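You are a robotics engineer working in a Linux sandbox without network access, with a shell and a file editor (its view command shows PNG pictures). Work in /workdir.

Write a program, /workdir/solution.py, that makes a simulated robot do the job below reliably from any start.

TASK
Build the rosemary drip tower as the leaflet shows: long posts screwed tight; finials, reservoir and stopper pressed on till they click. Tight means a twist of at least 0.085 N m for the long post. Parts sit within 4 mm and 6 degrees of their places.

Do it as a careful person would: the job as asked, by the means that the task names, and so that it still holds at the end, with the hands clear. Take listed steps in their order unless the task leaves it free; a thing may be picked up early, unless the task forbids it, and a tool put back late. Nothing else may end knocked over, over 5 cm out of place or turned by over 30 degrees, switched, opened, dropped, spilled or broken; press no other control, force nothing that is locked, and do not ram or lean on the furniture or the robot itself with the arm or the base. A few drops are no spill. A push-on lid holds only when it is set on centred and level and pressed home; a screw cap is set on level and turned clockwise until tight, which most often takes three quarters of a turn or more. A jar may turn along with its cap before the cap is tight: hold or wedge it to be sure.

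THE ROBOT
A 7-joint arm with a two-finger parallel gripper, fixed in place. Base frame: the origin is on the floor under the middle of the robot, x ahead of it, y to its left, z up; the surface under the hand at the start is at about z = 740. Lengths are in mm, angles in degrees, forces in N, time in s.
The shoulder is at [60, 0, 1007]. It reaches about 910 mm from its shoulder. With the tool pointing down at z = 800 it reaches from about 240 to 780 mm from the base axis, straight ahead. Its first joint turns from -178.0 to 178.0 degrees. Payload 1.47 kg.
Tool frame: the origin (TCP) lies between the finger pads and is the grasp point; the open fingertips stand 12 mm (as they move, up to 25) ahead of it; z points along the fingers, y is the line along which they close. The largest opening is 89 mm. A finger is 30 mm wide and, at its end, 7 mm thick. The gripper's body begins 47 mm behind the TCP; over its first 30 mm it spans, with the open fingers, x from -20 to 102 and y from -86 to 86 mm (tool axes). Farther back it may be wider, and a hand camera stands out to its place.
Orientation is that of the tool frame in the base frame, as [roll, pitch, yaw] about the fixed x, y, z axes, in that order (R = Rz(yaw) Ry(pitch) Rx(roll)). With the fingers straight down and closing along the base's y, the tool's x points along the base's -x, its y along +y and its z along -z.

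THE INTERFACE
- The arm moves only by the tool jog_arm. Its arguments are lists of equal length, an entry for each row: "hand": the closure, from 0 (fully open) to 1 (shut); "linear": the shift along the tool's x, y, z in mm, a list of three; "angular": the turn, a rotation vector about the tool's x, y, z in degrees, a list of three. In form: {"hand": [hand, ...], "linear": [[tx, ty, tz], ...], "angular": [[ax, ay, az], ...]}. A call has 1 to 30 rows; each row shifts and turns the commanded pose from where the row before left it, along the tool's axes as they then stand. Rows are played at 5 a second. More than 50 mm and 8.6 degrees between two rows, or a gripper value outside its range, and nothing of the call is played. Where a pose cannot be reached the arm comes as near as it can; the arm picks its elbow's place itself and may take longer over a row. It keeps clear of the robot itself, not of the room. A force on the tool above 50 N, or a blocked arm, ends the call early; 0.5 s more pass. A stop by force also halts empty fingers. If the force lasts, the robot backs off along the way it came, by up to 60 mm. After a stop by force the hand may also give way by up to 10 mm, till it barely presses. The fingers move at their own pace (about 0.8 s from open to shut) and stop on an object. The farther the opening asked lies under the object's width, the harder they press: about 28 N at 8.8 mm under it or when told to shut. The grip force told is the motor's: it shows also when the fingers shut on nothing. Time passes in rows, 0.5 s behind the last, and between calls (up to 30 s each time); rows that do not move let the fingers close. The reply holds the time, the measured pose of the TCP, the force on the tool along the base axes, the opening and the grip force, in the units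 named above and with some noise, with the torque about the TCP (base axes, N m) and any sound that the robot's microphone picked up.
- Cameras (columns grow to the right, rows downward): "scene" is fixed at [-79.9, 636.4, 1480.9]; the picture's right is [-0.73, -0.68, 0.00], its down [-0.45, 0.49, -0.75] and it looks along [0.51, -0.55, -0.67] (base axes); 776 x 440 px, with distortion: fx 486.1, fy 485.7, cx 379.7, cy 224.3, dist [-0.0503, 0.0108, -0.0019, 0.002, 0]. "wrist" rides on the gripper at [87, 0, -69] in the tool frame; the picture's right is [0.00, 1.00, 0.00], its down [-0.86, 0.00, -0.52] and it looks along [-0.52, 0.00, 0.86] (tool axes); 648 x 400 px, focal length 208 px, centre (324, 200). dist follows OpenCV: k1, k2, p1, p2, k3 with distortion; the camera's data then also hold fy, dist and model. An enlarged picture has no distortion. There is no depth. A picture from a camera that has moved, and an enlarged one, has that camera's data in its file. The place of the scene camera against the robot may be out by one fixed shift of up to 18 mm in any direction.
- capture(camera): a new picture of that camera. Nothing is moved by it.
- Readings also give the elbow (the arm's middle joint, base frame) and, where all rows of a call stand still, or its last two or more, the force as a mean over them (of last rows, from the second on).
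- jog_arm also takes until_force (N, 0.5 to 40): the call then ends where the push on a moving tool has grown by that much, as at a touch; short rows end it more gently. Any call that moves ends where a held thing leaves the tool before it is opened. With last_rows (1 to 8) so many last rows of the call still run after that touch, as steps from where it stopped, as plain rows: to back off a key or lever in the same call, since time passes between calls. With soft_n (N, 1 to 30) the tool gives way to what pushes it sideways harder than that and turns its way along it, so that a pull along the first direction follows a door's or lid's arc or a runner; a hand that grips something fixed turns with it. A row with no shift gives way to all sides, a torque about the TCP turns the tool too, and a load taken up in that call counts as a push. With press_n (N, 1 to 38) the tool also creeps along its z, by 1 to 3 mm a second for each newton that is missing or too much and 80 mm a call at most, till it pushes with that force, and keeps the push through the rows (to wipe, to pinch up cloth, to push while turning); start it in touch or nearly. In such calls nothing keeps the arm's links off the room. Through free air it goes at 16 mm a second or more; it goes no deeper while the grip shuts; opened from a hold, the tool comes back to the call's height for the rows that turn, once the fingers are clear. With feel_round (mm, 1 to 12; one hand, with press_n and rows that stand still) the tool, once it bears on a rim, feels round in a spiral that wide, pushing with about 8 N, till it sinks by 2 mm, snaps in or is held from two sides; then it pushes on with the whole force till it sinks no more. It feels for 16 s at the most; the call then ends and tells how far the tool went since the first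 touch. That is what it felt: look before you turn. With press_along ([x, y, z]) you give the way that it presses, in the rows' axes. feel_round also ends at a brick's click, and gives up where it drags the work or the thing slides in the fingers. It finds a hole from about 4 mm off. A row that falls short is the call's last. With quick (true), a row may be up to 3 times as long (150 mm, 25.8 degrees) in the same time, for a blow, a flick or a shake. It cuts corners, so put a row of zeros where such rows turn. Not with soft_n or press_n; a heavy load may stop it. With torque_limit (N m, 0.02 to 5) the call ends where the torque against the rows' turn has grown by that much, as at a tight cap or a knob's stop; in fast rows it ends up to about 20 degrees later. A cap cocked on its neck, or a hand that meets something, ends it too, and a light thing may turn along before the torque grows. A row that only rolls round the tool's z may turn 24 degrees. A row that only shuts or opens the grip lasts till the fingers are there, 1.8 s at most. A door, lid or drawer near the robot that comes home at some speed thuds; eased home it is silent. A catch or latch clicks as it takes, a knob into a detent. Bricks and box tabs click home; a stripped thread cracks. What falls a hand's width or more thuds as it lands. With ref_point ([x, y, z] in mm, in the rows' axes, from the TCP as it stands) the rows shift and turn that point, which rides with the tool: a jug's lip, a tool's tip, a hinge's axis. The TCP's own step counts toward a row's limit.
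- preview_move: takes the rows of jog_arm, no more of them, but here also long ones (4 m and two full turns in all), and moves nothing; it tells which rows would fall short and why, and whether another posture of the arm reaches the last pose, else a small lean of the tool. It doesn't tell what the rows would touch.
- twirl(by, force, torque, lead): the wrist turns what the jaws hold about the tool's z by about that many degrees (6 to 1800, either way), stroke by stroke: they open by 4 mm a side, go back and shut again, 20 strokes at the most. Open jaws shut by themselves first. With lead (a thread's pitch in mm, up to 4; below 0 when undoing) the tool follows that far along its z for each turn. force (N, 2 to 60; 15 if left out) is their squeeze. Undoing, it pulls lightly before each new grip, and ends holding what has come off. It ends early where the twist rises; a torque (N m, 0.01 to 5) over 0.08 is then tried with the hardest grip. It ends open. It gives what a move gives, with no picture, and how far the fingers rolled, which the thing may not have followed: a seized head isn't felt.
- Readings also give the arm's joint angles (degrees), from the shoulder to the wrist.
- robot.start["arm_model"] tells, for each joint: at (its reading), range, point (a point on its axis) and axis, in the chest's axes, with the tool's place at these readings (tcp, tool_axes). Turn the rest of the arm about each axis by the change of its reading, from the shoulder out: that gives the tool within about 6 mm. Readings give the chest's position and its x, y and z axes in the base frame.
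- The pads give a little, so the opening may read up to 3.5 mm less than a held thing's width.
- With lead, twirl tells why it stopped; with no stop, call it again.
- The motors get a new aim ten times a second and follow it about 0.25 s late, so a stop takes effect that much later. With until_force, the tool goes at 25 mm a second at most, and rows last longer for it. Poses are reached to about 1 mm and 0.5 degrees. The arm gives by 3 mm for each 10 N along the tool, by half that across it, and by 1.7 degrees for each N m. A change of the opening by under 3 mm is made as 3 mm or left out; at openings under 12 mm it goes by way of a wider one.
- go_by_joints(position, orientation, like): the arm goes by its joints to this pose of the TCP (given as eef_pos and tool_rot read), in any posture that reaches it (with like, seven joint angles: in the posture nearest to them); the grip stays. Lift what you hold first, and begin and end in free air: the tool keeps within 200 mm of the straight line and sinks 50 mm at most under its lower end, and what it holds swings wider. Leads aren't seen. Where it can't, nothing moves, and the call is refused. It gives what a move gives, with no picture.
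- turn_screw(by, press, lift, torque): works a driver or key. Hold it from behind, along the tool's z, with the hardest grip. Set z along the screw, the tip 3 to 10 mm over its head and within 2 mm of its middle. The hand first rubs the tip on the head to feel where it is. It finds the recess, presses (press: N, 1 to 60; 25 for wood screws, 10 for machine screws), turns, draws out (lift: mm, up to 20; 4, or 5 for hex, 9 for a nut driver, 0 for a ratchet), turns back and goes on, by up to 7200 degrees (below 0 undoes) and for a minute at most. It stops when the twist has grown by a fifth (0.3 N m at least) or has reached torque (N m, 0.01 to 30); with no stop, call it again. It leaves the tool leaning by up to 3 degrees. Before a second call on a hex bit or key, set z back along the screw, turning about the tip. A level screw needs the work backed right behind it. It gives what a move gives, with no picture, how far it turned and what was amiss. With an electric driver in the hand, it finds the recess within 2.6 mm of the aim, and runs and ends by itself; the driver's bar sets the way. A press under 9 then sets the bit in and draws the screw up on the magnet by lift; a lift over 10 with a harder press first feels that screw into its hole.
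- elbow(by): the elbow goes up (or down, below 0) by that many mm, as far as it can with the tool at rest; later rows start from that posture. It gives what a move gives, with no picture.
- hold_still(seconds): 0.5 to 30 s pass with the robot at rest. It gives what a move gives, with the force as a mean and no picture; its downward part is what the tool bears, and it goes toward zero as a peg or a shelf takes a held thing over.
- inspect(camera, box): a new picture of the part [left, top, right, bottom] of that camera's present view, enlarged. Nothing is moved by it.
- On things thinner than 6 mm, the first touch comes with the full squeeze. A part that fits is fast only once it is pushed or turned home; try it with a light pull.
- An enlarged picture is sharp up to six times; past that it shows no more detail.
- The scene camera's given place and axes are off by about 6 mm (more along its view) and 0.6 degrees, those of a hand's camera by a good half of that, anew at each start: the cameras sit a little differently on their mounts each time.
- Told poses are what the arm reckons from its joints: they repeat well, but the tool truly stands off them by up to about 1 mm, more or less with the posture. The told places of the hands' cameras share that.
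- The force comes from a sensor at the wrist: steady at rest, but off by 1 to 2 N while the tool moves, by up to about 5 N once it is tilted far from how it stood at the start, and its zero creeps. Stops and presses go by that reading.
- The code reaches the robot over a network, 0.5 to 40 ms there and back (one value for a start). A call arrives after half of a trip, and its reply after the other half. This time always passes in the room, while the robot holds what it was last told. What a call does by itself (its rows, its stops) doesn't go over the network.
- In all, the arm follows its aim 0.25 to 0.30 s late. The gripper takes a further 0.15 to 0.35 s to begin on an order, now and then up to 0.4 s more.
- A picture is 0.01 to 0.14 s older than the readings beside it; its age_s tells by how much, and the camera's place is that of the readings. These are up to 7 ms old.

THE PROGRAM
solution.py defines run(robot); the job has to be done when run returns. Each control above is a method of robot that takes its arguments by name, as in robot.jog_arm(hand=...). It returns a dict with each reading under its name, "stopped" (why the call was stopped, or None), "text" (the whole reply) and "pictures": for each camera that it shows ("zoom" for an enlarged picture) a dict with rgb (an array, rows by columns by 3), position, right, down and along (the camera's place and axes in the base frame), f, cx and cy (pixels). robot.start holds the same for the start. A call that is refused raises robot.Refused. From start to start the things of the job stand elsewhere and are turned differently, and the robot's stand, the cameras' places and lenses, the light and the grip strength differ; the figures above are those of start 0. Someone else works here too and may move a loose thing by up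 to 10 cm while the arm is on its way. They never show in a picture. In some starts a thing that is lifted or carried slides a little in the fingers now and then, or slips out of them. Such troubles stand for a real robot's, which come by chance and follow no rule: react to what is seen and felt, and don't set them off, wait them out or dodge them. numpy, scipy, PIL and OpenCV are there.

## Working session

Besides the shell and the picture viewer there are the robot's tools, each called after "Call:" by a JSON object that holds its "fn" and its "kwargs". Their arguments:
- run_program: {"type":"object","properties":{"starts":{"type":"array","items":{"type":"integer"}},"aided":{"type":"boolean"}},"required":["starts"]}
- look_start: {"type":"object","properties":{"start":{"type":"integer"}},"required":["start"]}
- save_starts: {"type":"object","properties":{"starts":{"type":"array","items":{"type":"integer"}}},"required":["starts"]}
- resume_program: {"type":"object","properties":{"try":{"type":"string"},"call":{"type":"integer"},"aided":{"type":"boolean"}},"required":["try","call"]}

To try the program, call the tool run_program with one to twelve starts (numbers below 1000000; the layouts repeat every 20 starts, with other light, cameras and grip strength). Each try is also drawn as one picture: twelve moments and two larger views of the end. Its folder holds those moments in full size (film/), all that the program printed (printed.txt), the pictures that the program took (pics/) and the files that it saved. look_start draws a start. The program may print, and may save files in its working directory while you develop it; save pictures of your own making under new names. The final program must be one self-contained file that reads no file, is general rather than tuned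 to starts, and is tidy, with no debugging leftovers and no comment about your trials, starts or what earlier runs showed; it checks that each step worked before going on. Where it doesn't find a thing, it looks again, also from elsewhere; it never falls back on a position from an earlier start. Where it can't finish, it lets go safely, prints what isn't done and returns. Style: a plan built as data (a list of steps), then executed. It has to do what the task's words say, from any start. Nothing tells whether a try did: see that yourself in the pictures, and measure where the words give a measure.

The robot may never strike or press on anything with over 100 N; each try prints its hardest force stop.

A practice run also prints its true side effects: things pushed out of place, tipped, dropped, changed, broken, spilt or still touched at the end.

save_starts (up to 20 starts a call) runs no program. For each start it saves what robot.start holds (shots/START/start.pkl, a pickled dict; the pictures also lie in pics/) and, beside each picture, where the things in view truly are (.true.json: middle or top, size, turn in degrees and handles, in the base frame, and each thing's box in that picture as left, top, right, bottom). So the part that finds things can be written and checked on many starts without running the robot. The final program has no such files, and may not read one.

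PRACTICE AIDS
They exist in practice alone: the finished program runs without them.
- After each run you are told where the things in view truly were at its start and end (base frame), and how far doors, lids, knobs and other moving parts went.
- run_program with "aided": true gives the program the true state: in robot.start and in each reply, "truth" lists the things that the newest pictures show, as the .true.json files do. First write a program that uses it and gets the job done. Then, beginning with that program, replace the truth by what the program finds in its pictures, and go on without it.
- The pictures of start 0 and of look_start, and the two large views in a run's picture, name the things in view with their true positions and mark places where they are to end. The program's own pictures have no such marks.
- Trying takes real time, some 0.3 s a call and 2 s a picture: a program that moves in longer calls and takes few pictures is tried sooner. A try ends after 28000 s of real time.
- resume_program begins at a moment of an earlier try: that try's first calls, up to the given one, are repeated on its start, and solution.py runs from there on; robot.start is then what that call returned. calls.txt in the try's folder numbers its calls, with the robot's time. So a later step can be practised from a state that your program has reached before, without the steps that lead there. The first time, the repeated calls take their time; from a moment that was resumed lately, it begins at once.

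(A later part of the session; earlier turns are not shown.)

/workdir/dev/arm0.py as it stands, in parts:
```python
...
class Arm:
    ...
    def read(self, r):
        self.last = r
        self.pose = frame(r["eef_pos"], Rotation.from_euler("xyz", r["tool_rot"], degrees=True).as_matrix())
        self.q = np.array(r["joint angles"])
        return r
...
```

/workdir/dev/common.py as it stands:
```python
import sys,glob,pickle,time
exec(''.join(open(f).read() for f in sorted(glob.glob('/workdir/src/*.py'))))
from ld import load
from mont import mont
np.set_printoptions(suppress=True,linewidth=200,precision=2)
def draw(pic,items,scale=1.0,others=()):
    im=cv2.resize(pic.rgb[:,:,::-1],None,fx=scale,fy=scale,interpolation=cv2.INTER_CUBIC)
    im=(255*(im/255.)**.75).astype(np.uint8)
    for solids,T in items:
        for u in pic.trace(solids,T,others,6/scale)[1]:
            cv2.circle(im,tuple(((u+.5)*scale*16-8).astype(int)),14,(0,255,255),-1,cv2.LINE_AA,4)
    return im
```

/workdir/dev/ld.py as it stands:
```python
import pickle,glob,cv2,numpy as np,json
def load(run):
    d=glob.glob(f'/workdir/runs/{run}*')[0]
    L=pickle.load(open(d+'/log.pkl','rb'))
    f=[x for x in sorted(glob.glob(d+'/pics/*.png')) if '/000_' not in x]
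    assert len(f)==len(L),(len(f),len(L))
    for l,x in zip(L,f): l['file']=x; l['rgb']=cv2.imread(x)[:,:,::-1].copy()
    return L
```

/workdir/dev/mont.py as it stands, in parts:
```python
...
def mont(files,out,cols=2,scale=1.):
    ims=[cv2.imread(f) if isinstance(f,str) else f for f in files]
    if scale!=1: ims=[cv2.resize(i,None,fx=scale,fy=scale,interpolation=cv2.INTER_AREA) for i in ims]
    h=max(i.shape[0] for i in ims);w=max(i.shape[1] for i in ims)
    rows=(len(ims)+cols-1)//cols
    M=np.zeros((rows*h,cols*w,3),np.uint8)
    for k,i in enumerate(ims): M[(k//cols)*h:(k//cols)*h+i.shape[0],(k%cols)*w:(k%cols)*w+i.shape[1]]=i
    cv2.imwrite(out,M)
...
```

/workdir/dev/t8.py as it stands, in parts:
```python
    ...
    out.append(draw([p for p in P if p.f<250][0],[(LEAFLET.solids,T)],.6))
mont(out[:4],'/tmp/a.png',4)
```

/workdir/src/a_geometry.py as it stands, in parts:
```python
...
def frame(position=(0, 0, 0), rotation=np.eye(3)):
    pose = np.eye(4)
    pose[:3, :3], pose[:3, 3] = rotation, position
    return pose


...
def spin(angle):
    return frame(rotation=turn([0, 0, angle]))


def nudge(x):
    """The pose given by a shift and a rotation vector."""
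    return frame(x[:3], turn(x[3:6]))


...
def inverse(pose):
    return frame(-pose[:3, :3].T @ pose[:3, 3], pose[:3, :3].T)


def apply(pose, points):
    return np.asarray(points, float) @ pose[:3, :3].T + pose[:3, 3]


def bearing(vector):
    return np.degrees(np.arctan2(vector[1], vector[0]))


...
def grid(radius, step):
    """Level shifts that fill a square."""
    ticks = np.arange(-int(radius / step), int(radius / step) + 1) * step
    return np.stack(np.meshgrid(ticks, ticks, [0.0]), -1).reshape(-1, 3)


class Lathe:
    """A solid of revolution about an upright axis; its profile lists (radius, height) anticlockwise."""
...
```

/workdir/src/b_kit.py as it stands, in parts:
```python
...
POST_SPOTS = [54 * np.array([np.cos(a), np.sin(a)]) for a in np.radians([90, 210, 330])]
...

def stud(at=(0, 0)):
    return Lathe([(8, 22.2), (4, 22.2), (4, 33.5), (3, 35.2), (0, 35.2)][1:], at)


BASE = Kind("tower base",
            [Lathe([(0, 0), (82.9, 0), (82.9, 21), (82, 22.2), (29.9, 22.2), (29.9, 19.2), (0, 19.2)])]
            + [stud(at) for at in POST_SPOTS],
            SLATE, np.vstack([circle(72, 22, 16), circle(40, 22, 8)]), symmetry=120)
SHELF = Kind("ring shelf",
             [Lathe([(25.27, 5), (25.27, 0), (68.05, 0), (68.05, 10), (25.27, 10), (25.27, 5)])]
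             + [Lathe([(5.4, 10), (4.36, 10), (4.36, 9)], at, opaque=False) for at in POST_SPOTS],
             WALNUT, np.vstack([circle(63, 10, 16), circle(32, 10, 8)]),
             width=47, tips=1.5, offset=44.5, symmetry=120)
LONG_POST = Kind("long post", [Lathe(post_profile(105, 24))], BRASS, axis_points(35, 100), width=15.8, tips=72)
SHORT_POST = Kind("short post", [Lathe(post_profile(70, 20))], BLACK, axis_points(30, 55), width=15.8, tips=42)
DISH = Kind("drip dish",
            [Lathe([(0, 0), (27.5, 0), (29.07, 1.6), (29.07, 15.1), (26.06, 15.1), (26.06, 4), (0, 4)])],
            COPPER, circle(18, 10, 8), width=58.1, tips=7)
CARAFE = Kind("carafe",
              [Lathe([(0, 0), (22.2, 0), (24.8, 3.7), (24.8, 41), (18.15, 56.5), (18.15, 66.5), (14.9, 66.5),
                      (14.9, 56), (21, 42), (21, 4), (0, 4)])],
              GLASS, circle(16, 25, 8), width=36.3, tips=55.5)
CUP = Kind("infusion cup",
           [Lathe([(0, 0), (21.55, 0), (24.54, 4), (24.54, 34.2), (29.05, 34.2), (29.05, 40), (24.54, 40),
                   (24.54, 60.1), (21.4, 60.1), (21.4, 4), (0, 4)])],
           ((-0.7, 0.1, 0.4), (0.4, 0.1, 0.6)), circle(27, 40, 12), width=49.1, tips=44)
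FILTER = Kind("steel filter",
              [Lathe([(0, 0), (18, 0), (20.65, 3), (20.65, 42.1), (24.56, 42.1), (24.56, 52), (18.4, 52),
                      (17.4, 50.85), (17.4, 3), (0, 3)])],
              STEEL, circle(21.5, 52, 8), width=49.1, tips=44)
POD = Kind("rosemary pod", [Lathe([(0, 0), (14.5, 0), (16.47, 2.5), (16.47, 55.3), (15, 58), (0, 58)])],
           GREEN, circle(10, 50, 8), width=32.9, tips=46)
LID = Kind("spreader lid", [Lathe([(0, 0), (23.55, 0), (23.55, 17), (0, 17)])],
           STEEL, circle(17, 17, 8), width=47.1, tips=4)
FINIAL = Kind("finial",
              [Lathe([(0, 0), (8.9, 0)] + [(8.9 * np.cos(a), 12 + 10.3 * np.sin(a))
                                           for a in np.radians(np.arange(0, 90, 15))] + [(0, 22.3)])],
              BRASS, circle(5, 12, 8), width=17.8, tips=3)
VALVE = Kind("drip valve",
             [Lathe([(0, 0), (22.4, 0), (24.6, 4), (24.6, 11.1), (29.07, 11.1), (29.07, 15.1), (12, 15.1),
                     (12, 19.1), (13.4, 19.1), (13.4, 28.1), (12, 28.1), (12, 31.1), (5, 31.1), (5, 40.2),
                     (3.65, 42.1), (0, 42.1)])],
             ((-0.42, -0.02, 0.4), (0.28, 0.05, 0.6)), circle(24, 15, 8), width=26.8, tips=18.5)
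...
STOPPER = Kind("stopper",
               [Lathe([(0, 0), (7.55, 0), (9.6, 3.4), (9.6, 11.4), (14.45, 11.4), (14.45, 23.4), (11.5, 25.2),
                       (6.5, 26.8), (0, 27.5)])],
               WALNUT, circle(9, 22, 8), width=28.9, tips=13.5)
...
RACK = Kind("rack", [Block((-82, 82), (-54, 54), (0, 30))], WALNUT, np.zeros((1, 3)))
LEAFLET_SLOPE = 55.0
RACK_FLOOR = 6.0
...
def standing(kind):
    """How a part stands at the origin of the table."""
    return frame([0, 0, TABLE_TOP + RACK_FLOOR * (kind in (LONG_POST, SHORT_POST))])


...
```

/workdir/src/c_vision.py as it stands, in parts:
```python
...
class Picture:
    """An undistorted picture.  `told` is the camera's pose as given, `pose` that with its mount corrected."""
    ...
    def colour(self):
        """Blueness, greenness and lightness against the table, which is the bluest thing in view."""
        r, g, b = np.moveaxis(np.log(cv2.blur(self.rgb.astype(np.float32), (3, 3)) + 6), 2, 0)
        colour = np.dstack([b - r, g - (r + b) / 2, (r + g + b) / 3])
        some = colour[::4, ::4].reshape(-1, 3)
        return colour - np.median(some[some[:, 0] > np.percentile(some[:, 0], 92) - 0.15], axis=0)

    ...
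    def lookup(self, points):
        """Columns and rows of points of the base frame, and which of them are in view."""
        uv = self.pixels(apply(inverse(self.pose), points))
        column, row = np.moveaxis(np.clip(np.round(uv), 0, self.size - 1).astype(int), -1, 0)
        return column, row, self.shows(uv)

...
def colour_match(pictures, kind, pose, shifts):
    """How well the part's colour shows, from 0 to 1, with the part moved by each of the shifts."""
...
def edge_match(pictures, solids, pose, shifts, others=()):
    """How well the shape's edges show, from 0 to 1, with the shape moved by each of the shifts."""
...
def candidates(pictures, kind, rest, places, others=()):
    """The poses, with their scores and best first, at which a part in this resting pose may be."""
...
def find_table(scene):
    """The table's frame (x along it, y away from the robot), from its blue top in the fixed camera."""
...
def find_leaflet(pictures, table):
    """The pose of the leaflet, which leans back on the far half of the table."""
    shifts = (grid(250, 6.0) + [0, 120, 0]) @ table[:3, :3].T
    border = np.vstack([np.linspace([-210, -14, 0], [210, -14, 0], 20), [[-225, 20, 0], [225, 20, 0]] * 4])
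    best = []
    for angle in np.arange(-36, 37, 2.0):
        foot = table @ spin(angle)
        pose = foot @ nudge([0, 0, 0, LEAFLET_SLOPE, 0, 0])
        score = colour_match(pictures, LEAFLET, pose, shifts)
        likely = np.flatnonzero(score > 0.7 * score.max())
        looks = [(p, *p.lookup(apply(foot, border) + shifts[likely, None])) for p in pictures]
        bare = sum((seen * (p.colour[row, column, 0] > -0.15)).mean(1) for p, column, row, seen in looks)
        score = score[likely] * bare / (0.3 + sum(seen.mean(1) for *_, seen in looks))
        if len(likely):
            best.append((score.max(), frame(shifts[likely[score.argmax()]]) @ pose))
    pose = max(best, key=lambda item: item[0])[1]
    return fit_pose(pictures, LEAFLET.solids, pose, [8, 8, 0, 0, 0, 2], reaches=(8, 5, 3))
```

View /workdir/start0/pics/000_scene.png

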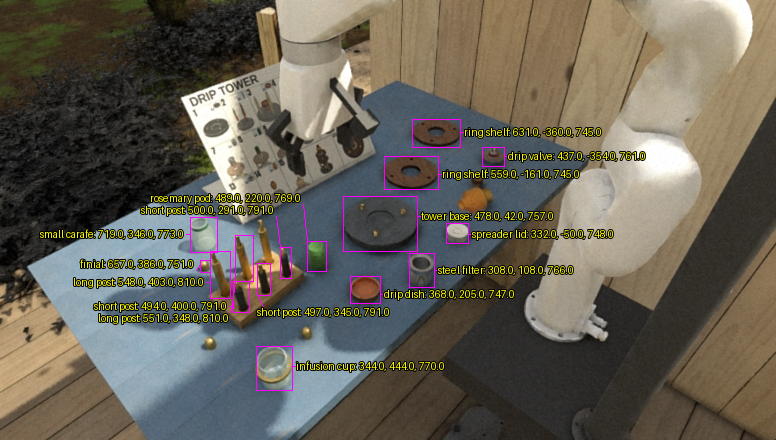

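```bash
cd /workdir; cat dev/mont.py; ls runs; ls runs/009_start20 runs/009_start20/pics | head -50; python3 -c "
import pickle
s=pickle.load(open('shots/0/start.pkl','rb'))
print(s['arm_model']); print(s.keys())
"; cat shots/0/pics/*scene.true.json | head -c 1200
```

```text
import sys,cv2,numpy as np
def mont(files,out,cols=2,scale=1.):
    ims=[cv2.imread(f) if isinstance(f,str) else f for f in files]
    if scale!=1: ims=[cv2.resize(i,None,fx=scale,fy=scale,interpolation=cv2.INTER_AREA) for i in ims]
    h=max(i.shape[0] for i in ims);w=max(i.shape[1] for i in ims)
    rows=(len(ims)+cols-1)//cols
    M=np.zeros((rows*h,cols*w,3),np.uint8)
    for k,i in enumerate(ims): M[(k//cols)*h:(k//cols)*h+i.shape[0],(k%cols)*w:(k%cols)*w+i.shape[1]]=i
    cv2.imwrite(out,M)
if __name__=='__main__': mont(sys.argv[4:],sys.argv[1],int(sys.argv[2]),float(sys.argv[3]))
002_start1
003_start1
004_start4
005_start4
006_start4
007_start4
008_start0
009_start20
009_start21
009_start29
009_start31
009_start33
009_start36
009_start38
009_start39
runs/009_start20:
calls.txt
film
film.png
log.pkl
pics
printed.txt
solution.py

runs/009_start20/pics:
000_scene.json
000_scene.png
000_wrist.json
000_wrist.png
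003_zoom.json
003_zoom.png
006_zoom.json
006_zoom.png
008_zoom.json
008_zoom.png
010_zoom.json
010_zoom.png
013_zoom.json
013_zoom.png
015_zoom.json
015_zoom.png
016_wrist.json
016_wrist.png
018_zoom.json
018_zoom.png
019_wrist.json
019_wrist.png
021_zoom.json
021_zoom.png
025_zoom.json
025_zoom.png
027_zoom.json
027_zoom.png
030_zoom.json
030_zoom.png
032_zoom.json
032_zoom.png
035_zoom.json
035_zoom.png
038_zoom.json
038_zoom.png
040_zoom.json
040_zoom.png
{'at': [38.63, -10.96, -1.42, 110.35, -0.3, 80.62, -142.7], 'range': [[-175.0, 175.0], [-116.0, 118.0], [-175.0, 175.0], [-3.0, 181.0], [-175.0, 175.0], [-95.0, 178.0], [-175.0, 175.0]], 'point': [[60.0, 0.0, 0.0], [60.0, 0.0, 0.0], [16.5, -34.8, 287.7], [57.6, -3.6, 297.6], [336.7, 208.4, 318.2], [336.7, 208.4, 318.2], [397.2, 254.4, 221.2]], 'axis': [[0.0, 0.0, 1.0], [-0.6243, 0.7812, 0.0], [-0.1485, -0.1187, 0.9818], [-0.605, 0.7962, 0.0047], [0.7851, 0.5975, -0.1632], [-0.6057, 0.7957, -0.0005], [0.0001, -0.0005, -1.0]], 'slides': [False, False, False, False, False, False, False], 'tcp': [397.2, 254.3, 71.4], 'tool_axes': [[-1.0, 0.0003, -0.0001], [0.0003, 1.0, -0.0005], [0.0001, -0.0005, -1.0]]}
dict_keys(['stopped', 'text', 'clock', 'eef_pos', 'tool_rot', 'force', 'torque', 'grip_width', 'grasp_force', 'joint angles', 'elbow', 'chest position', 'chest axes', 'pictures', 'arm_model'])
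{"time_s": 0.0, "things": [{"name": "tower base", "centre": [478.0, 42.0, 757.0], "size": [166.0, 166.0, 35.0], "yaw": -88.0, "tilt": 0, "foot_top_z": [740.0, 775.0], "box": [343, 196, 417, 251]}, {"name": "short post", "centre": [494.0, 400.0, 791.0], "size": [16.0, 16.0, 90.0], "yaw": -87.0, "tilt": 0, "foot_top_z": [746.0, 836.0], "box": [233, 281, 249, 312]}, {"name": "short post", "centre": [497.0, 345.0, 791.0], "size": [16.0, 16.0, 90.0], "yaw": -87.0, "tilt": 0, "foot_top_z": [746.0, 836.0], "box": [257, 263, 270, 295]}, {"name": "short post", "centre": [500.0, 291.0, 791.0], "size": [16.0, 16.0, 90.0], "yaw": -87.0, "tilt": 0, "foot_top_z": [746.0, 836.0], "box": [280, 247, 291, 278]}, {"name": "ring shelf", "centre": [559.0, -161.0, 745.0], "size": [136.0, 136.0, 10.0], "yaw": -22.0, "tilt": 0, "foot_top_z": [740.0, 750.0], "box": [384, 156, 438, 189]}, {"name": "ring shelf", "centre": [631.0, -360.0, 745.0], "size": [136.0, 136.0, 10.0], "yaw": 144.0, "tilt": 0, "foot_top_z": [740.0, 750.0], "box": [412, 119, 460, 147]}, {"name": "drip dish", "centre": [368.0, 205.0, 747.0], "size": [59.0, 59.0, 15.0], "yaw": -61.0, "tilt": 0, "foot_top_z": [740.0, 755.0], "box": [350, 2
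```

```bash
cd /workdir; python3 - <<'E'
import re
s=open('src/b_kit.py').read()
s=s.replace('''def stud(at=(0, 0)):
    return Lathe([(8, 22.2), (4, 22.2), (4, 33.5), (3, 35.2), (0, 35.2)][1:], at)


''','')
s=s.replace("+ [stud(at) for at in POST_SPOTS]","+ [Lathe([(4, 22.2), (4, 33.5), (3, 35.2), (0, 35.2)], at) for at in POST_SPOTS]")
s=s.replace("LEAFLET_SLOPE = 55.0","LEAFLET_SLOPE = 60.0")
open('src/b_kit.py','w').write(s)
s=open('src/c_vision.py').read()
s=s.replace("shifts = (grid(250, 6.0) + [0, 120, 0]) @ table[:3, :3].T","shifts = (grid(200, 8.0) * [1, 0.6, 0] + [0, 110, 0]) @ table[:3, :3].T")
s=s.replace("np.arange(-36, 37, 2.0)","np.arange(-21, 22, 3.0)").replace("nudge([0, 0, 0, LEAFLET_SLOPE, 0, 0])","nudge([0, 0, 3.5, LEAFLET_SLOPE, 0, 0])")
open('src/c_vision.py','w').write(s)
E
cat > dev/t9.py <<'E'
from common import *
D=pickle.load(open('cal9.pkl','rb')); out=[]
KINDS=[BASE,SHELF,LONG_POST,SHORT_POST,DISH,CARAFE,CUP,FILTER,POD,LID,FINIAL,VALVE,STOPPER]
for s in map(int,sys.argv[1:]):
    x,tr=D[s]; L=load(f'009_start{s}')
    st=pickle.load(open(f'../shots/{s-20}/start.pkl','rb'))
    table=find_table(st['pictures']['scene'])
    P=[Picture(l,nudge(x[:6])) for l in L if l['tag']!='cal']
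    t=time.time(); T,q=find_leaflet(P,table); print('leaflet',round(q,2),round(time.time()-t,1))
    pl=grid(580,5.0); pl=pl[(abs(pl[:,1])<340)]; pl=apply(table,pl)-[0,0,740]
    l=apply(inverse(frame(T[:3,3])@spin(bearing(T[:2,0]))),pl); pl=pl[~((abs(l[:,0])<215)&(l[:,1]>-5))]
    for k in KINDS:
        t=time.time(); c=candidates(P,k,standing(k),pl)
        tt=[np.array(v['centre']) for v in (tr.values() if isinstance(tr,dict) else tr) if v['name']==k.name]
        def near(p):
            d=[np.hypot(*(p[:2,3]-a[:2])) for a in tt]
            return f'{min(d):.1f}' if d and min(d)<15 else '-'
        print(k.name,len(tt),round(time.time()-t,1),' '.join(f'{a:.2f}({near(p)})' for a,p in c[:6]))
E
cd dev; python3 t9.py 20 29
```

```text
leaflet 0.86 2.5
tower base 1 3.4 0.64(0.5) 0.64(0.5) 0.64(0.5) 0.64(0.5) 0.59(3.0) 0.56(4.0)
ring shelf 2 2.8 0.78(0.5) 0.78(0.5) 0.78(0.5) 0.78(0.5) 0.78(0.5) 0.78(0.5)
long post 2 1.4 0.52(0.5) 0.52(0.5) 0.51(0.5) 0.51(0.5) 0.51(0.5) 0.51(0.5)
short post 3 1.1 0.52(1.8) 0.52(0.5) 0.48(0.5) 0.21(-) 0.20(-) 0.19(-)
drip dish 1 1.2 0.29(-) 0.29(-) 0.29(-) 0.28(-) 0.28(-) 0.28(-)
carafe 0 1.3 0.63(-) 0.62(-) 0.62(-) 0.62(-) 0.54(-) 0.53(-)
infusion cup 1 1.8 0.68(0.5) 0.28(-) 0.27(-) 0.27(-) 0.26(-) 0.26(-)
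steel filter 1 1.4 0.72(0.5) 0.72(0.5) 0.38(-) 0.38(-) 0.21(-) 0.21(-)
rosemary pod 1 1.2 0.66(1.1) 0.66(0.5) 0.66(1.8) 0.65(0.5) 0.64(2.5) 0.63(2.5)
spreader lid 1 0.9 0.81(1.1) 0.80(1.1) 0.80(1.1) 0.80(1.1) 0.76(3.0) 0.70(3.6)
finial 1 0.8 0.65(0.5) 0.58(-) 0.39(-) 0.39(-) 0.38(-) 0.38(-)
drip valve 1 1.8 0.64(0.5) 0.63(0.5) 0.41(-) 0.26(-) 0.24(-) 0.23(-)
stopper 0 1.1 0.26(-) 0.26(-) 0.26(-) 0.25(-) 0.25(-) 0.25(-)
leaflet 0.75 2.3
tower base 1 2.9 0.64(1.2) 0.62(0.8) 0.62(2.2) 0.62(2.8) 0.61(1.9) 0.52(3.9)
ring shelf 2 2.6 0.81(0.7) 0.81(0.3) 0.77(1.1) 0.77(1.6) 0.76(0.1) 0.76(2.3)
long post 2 1.4 0.53(0.4) 0.51(1.0) 0.50(1.9) 0.48(-) 0.47(-) 0.43(5.4)
short post 3 1.1 0.52(0.3) 0.52(0.4) 0.47(0.5) 0.46(0.4) 0.46(0.5) 0.32(-)
drip dish 1 1.2 0.78(1.3) 0.78(0.6) 0.78(0.7) 0.72(4.0) 0.71(3.6) 0.71(2.9)
carafe 0 1.0 0.63(-) 0.62(-) 0.62(-) 0.56(-) 0.55(-) 0.49(-)
infusion cup 1 1.7 0.26(-) 0.25(-) 0.25(-) 0.25(-) 0.25(-) 0.25(-)
steel filter 1 1.1 0.59(0.3) 0.19(-) 0.19(-) 0.19(-) 0.19(-) 0.18(-)
rosemary pod 1 0.9 0.71(0.6) 0.70(0.1) 0.67(1.6) 0.67(1.8) 0.65(1.8) 0.49(5.4)
spreader lid 1 0.8 0.85(0.1) 0.85(0.8) 0.85(0.1) 0.85(0.7) 0.44(-) 0.44(-)
finial 1 0.8 0.67(0.6) 0.65(-) 0.40(-) 0.39(-) 0.38(-) 0.37(-)
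drip valve 1 1.7 0.52(0.4) 0.41(-) 0.25(-) 0.25(-) 0.25(-) 0.24(-)
stopper 0 1.1 0.65(-) 0.30(-) 0.28(-) 0.28(-) 0.27(-) 0.27(-)
```

```bash
cd /workdir/dev; cat > t10.py <<'E'
from common import *
D=pickle.load(open('cal9.pkl','rb')); out=[]
for s,k in [(20,DISH),(29,CUP)]:
    x,tr=D[s]; L=load(f'009_start{s}')
    P=[Picture(l,nudge(x[:6])) for l in L if l['tag']!='cal']
    c=[np.array(v['centre']) for v in (tr.values() if isinstance(tr,dict) else tr) if v['name']==k.name][0]
    T=frame([c[0],c[1],740])
    print(colour_match(P,k,T,np.zeros((1,3))),edge_match(P,k.solids,T,np.zeros((1,3))))
    for p in P:
        col,row,seen=p.lookup(apply(T,k.patch))
        if seen.any():
            print(s,p.f,seen.mean(),np.median(p.colour[row,col],axis=0))
            im=draw(p,[(k.solids,T)],1); im=cv2.copyMakeBorder(im,80,80,80,80,0)
            u,v=int(col.mean()),int(row.mean()); out.append(im[v:v+160,u:u+160])
mont(out,'/tmp/a.png',6)
E
python3 t10.py
```

```text
[0.72] [0.64]
20 416.8 1.0 [-1.01 -0.05  0.24]
20 416.8 1.0 [-1.   -0.04  0.3 ]
20 416.8 0.25 [-1.17 -0.05 -0.31]
20 208.4 1.0 [-1.03 -0.06  0.06]
20 208.4 1.0 [-0.48  0.01 -1.05]
[0.74] [0.58]
29 416.8 1.0 [-0.9   0.14  0.51]
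29 416.8 1.0 [-0.7   0.1   0.25]
29 208.4 1.0 [-0.45  0.01 -1.01]
29 208.4 1.0 [-0.55  0.07  0.38]
```

View /tmp/a.png

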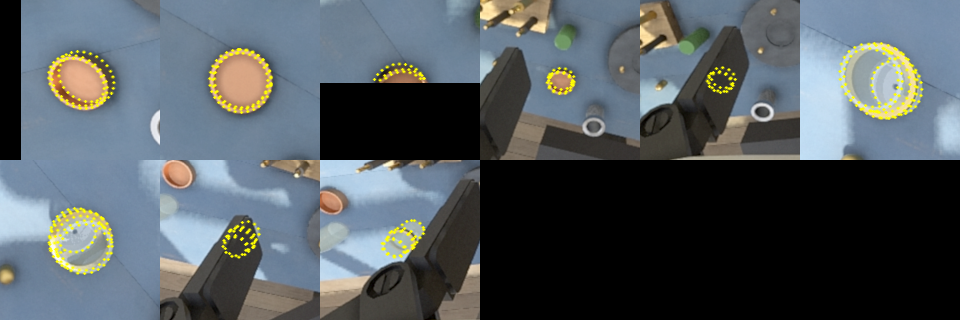

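```bash
cd /workdir; python3 - <<'E'
import json,glob,numpy as np,collections
D=collections.defaultdict(list)
for s in range(20):
    t=json.load(open(glob.glob(f'shots/{s}/pics/*scene.true.json')[0]))['things']
    d=collections.defaultdict(list)
    for a in t: d[a['name']].append(round(np.hypot(a['centre'][0]-60,a['centre'][1])))
    for k in d: D[k].append(sorted(d[k]))
for k in D:
    print(k,'near',sorted(v[0] for v in D[k])[::3],max(v[0] for v in D[k]),'far',sorted(v[-1] for v in D[k])[-6:])
E
cat runs/009_start20/calls.txt | head -8 | cut -c1-200; tail -5 runs/009_start20/printed.txt | cut -c1-300
```

```text
tower base near [368, 432, 456, 521, 560, 582, 619] 645 far [575, 582, 582, 585, 619, 645]
short post near [444, 562, 575, 594, 627, 640, 670] 682 far [673, 674, 685, 694, 700, 720]
ring shelf near [446, 538, 556, 586, 607, 661, 675] 694 far [786, 786, 818, 826, 845, 859]
drip dish near [323, 458, 555, 579, 646, 688, 778] 848 far [679, 688, 734, 772, 778, 848]
small carafe near [227, 472, 524, 538, 585, 692, 781] 840 far [646, 692, 743, 744, 781, 840]
infusion cup near [324, 400, 466, 502, 527, 555, 680] 724 far [553, 555, 555, 573, 680, 724]
steel filter near [270, 354, 407, 451, 504, 556, 640] 640 far [538, 556, 628, 635, 640, 640]
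rosemary pod near [258, 347, 389, 419, 507, 532, 630] 691 far [530, 532, 546, 559, 630, 691]
spreader lid near [277, 371, 405, 472, 500, 521, 601] 657 far [519, 521, 530, 552, 601, 657]
drip valve near [352, 407, 430, 508, 564, 624] 744 far [564, 569, 600, 624, 635, 744]
long post near [506, 635, 645, 666, 691, 705, 739] 741 far [720, 726, 731, 747, 747, 766]
finial near [340, 407, 460, 483, 585, 640, 798] 817 far [640, 689, 711, 769, 798, 817]
1 1.0 s jog_arm
2 4.4 s go_by_joints
3 4.4 s inspect
4 5.8 s go_by_joints
5 5.8 s inspect
6 7.5 s go_by_joints
7 7.5 s inspect
8 9.6 s go_by_joints
```

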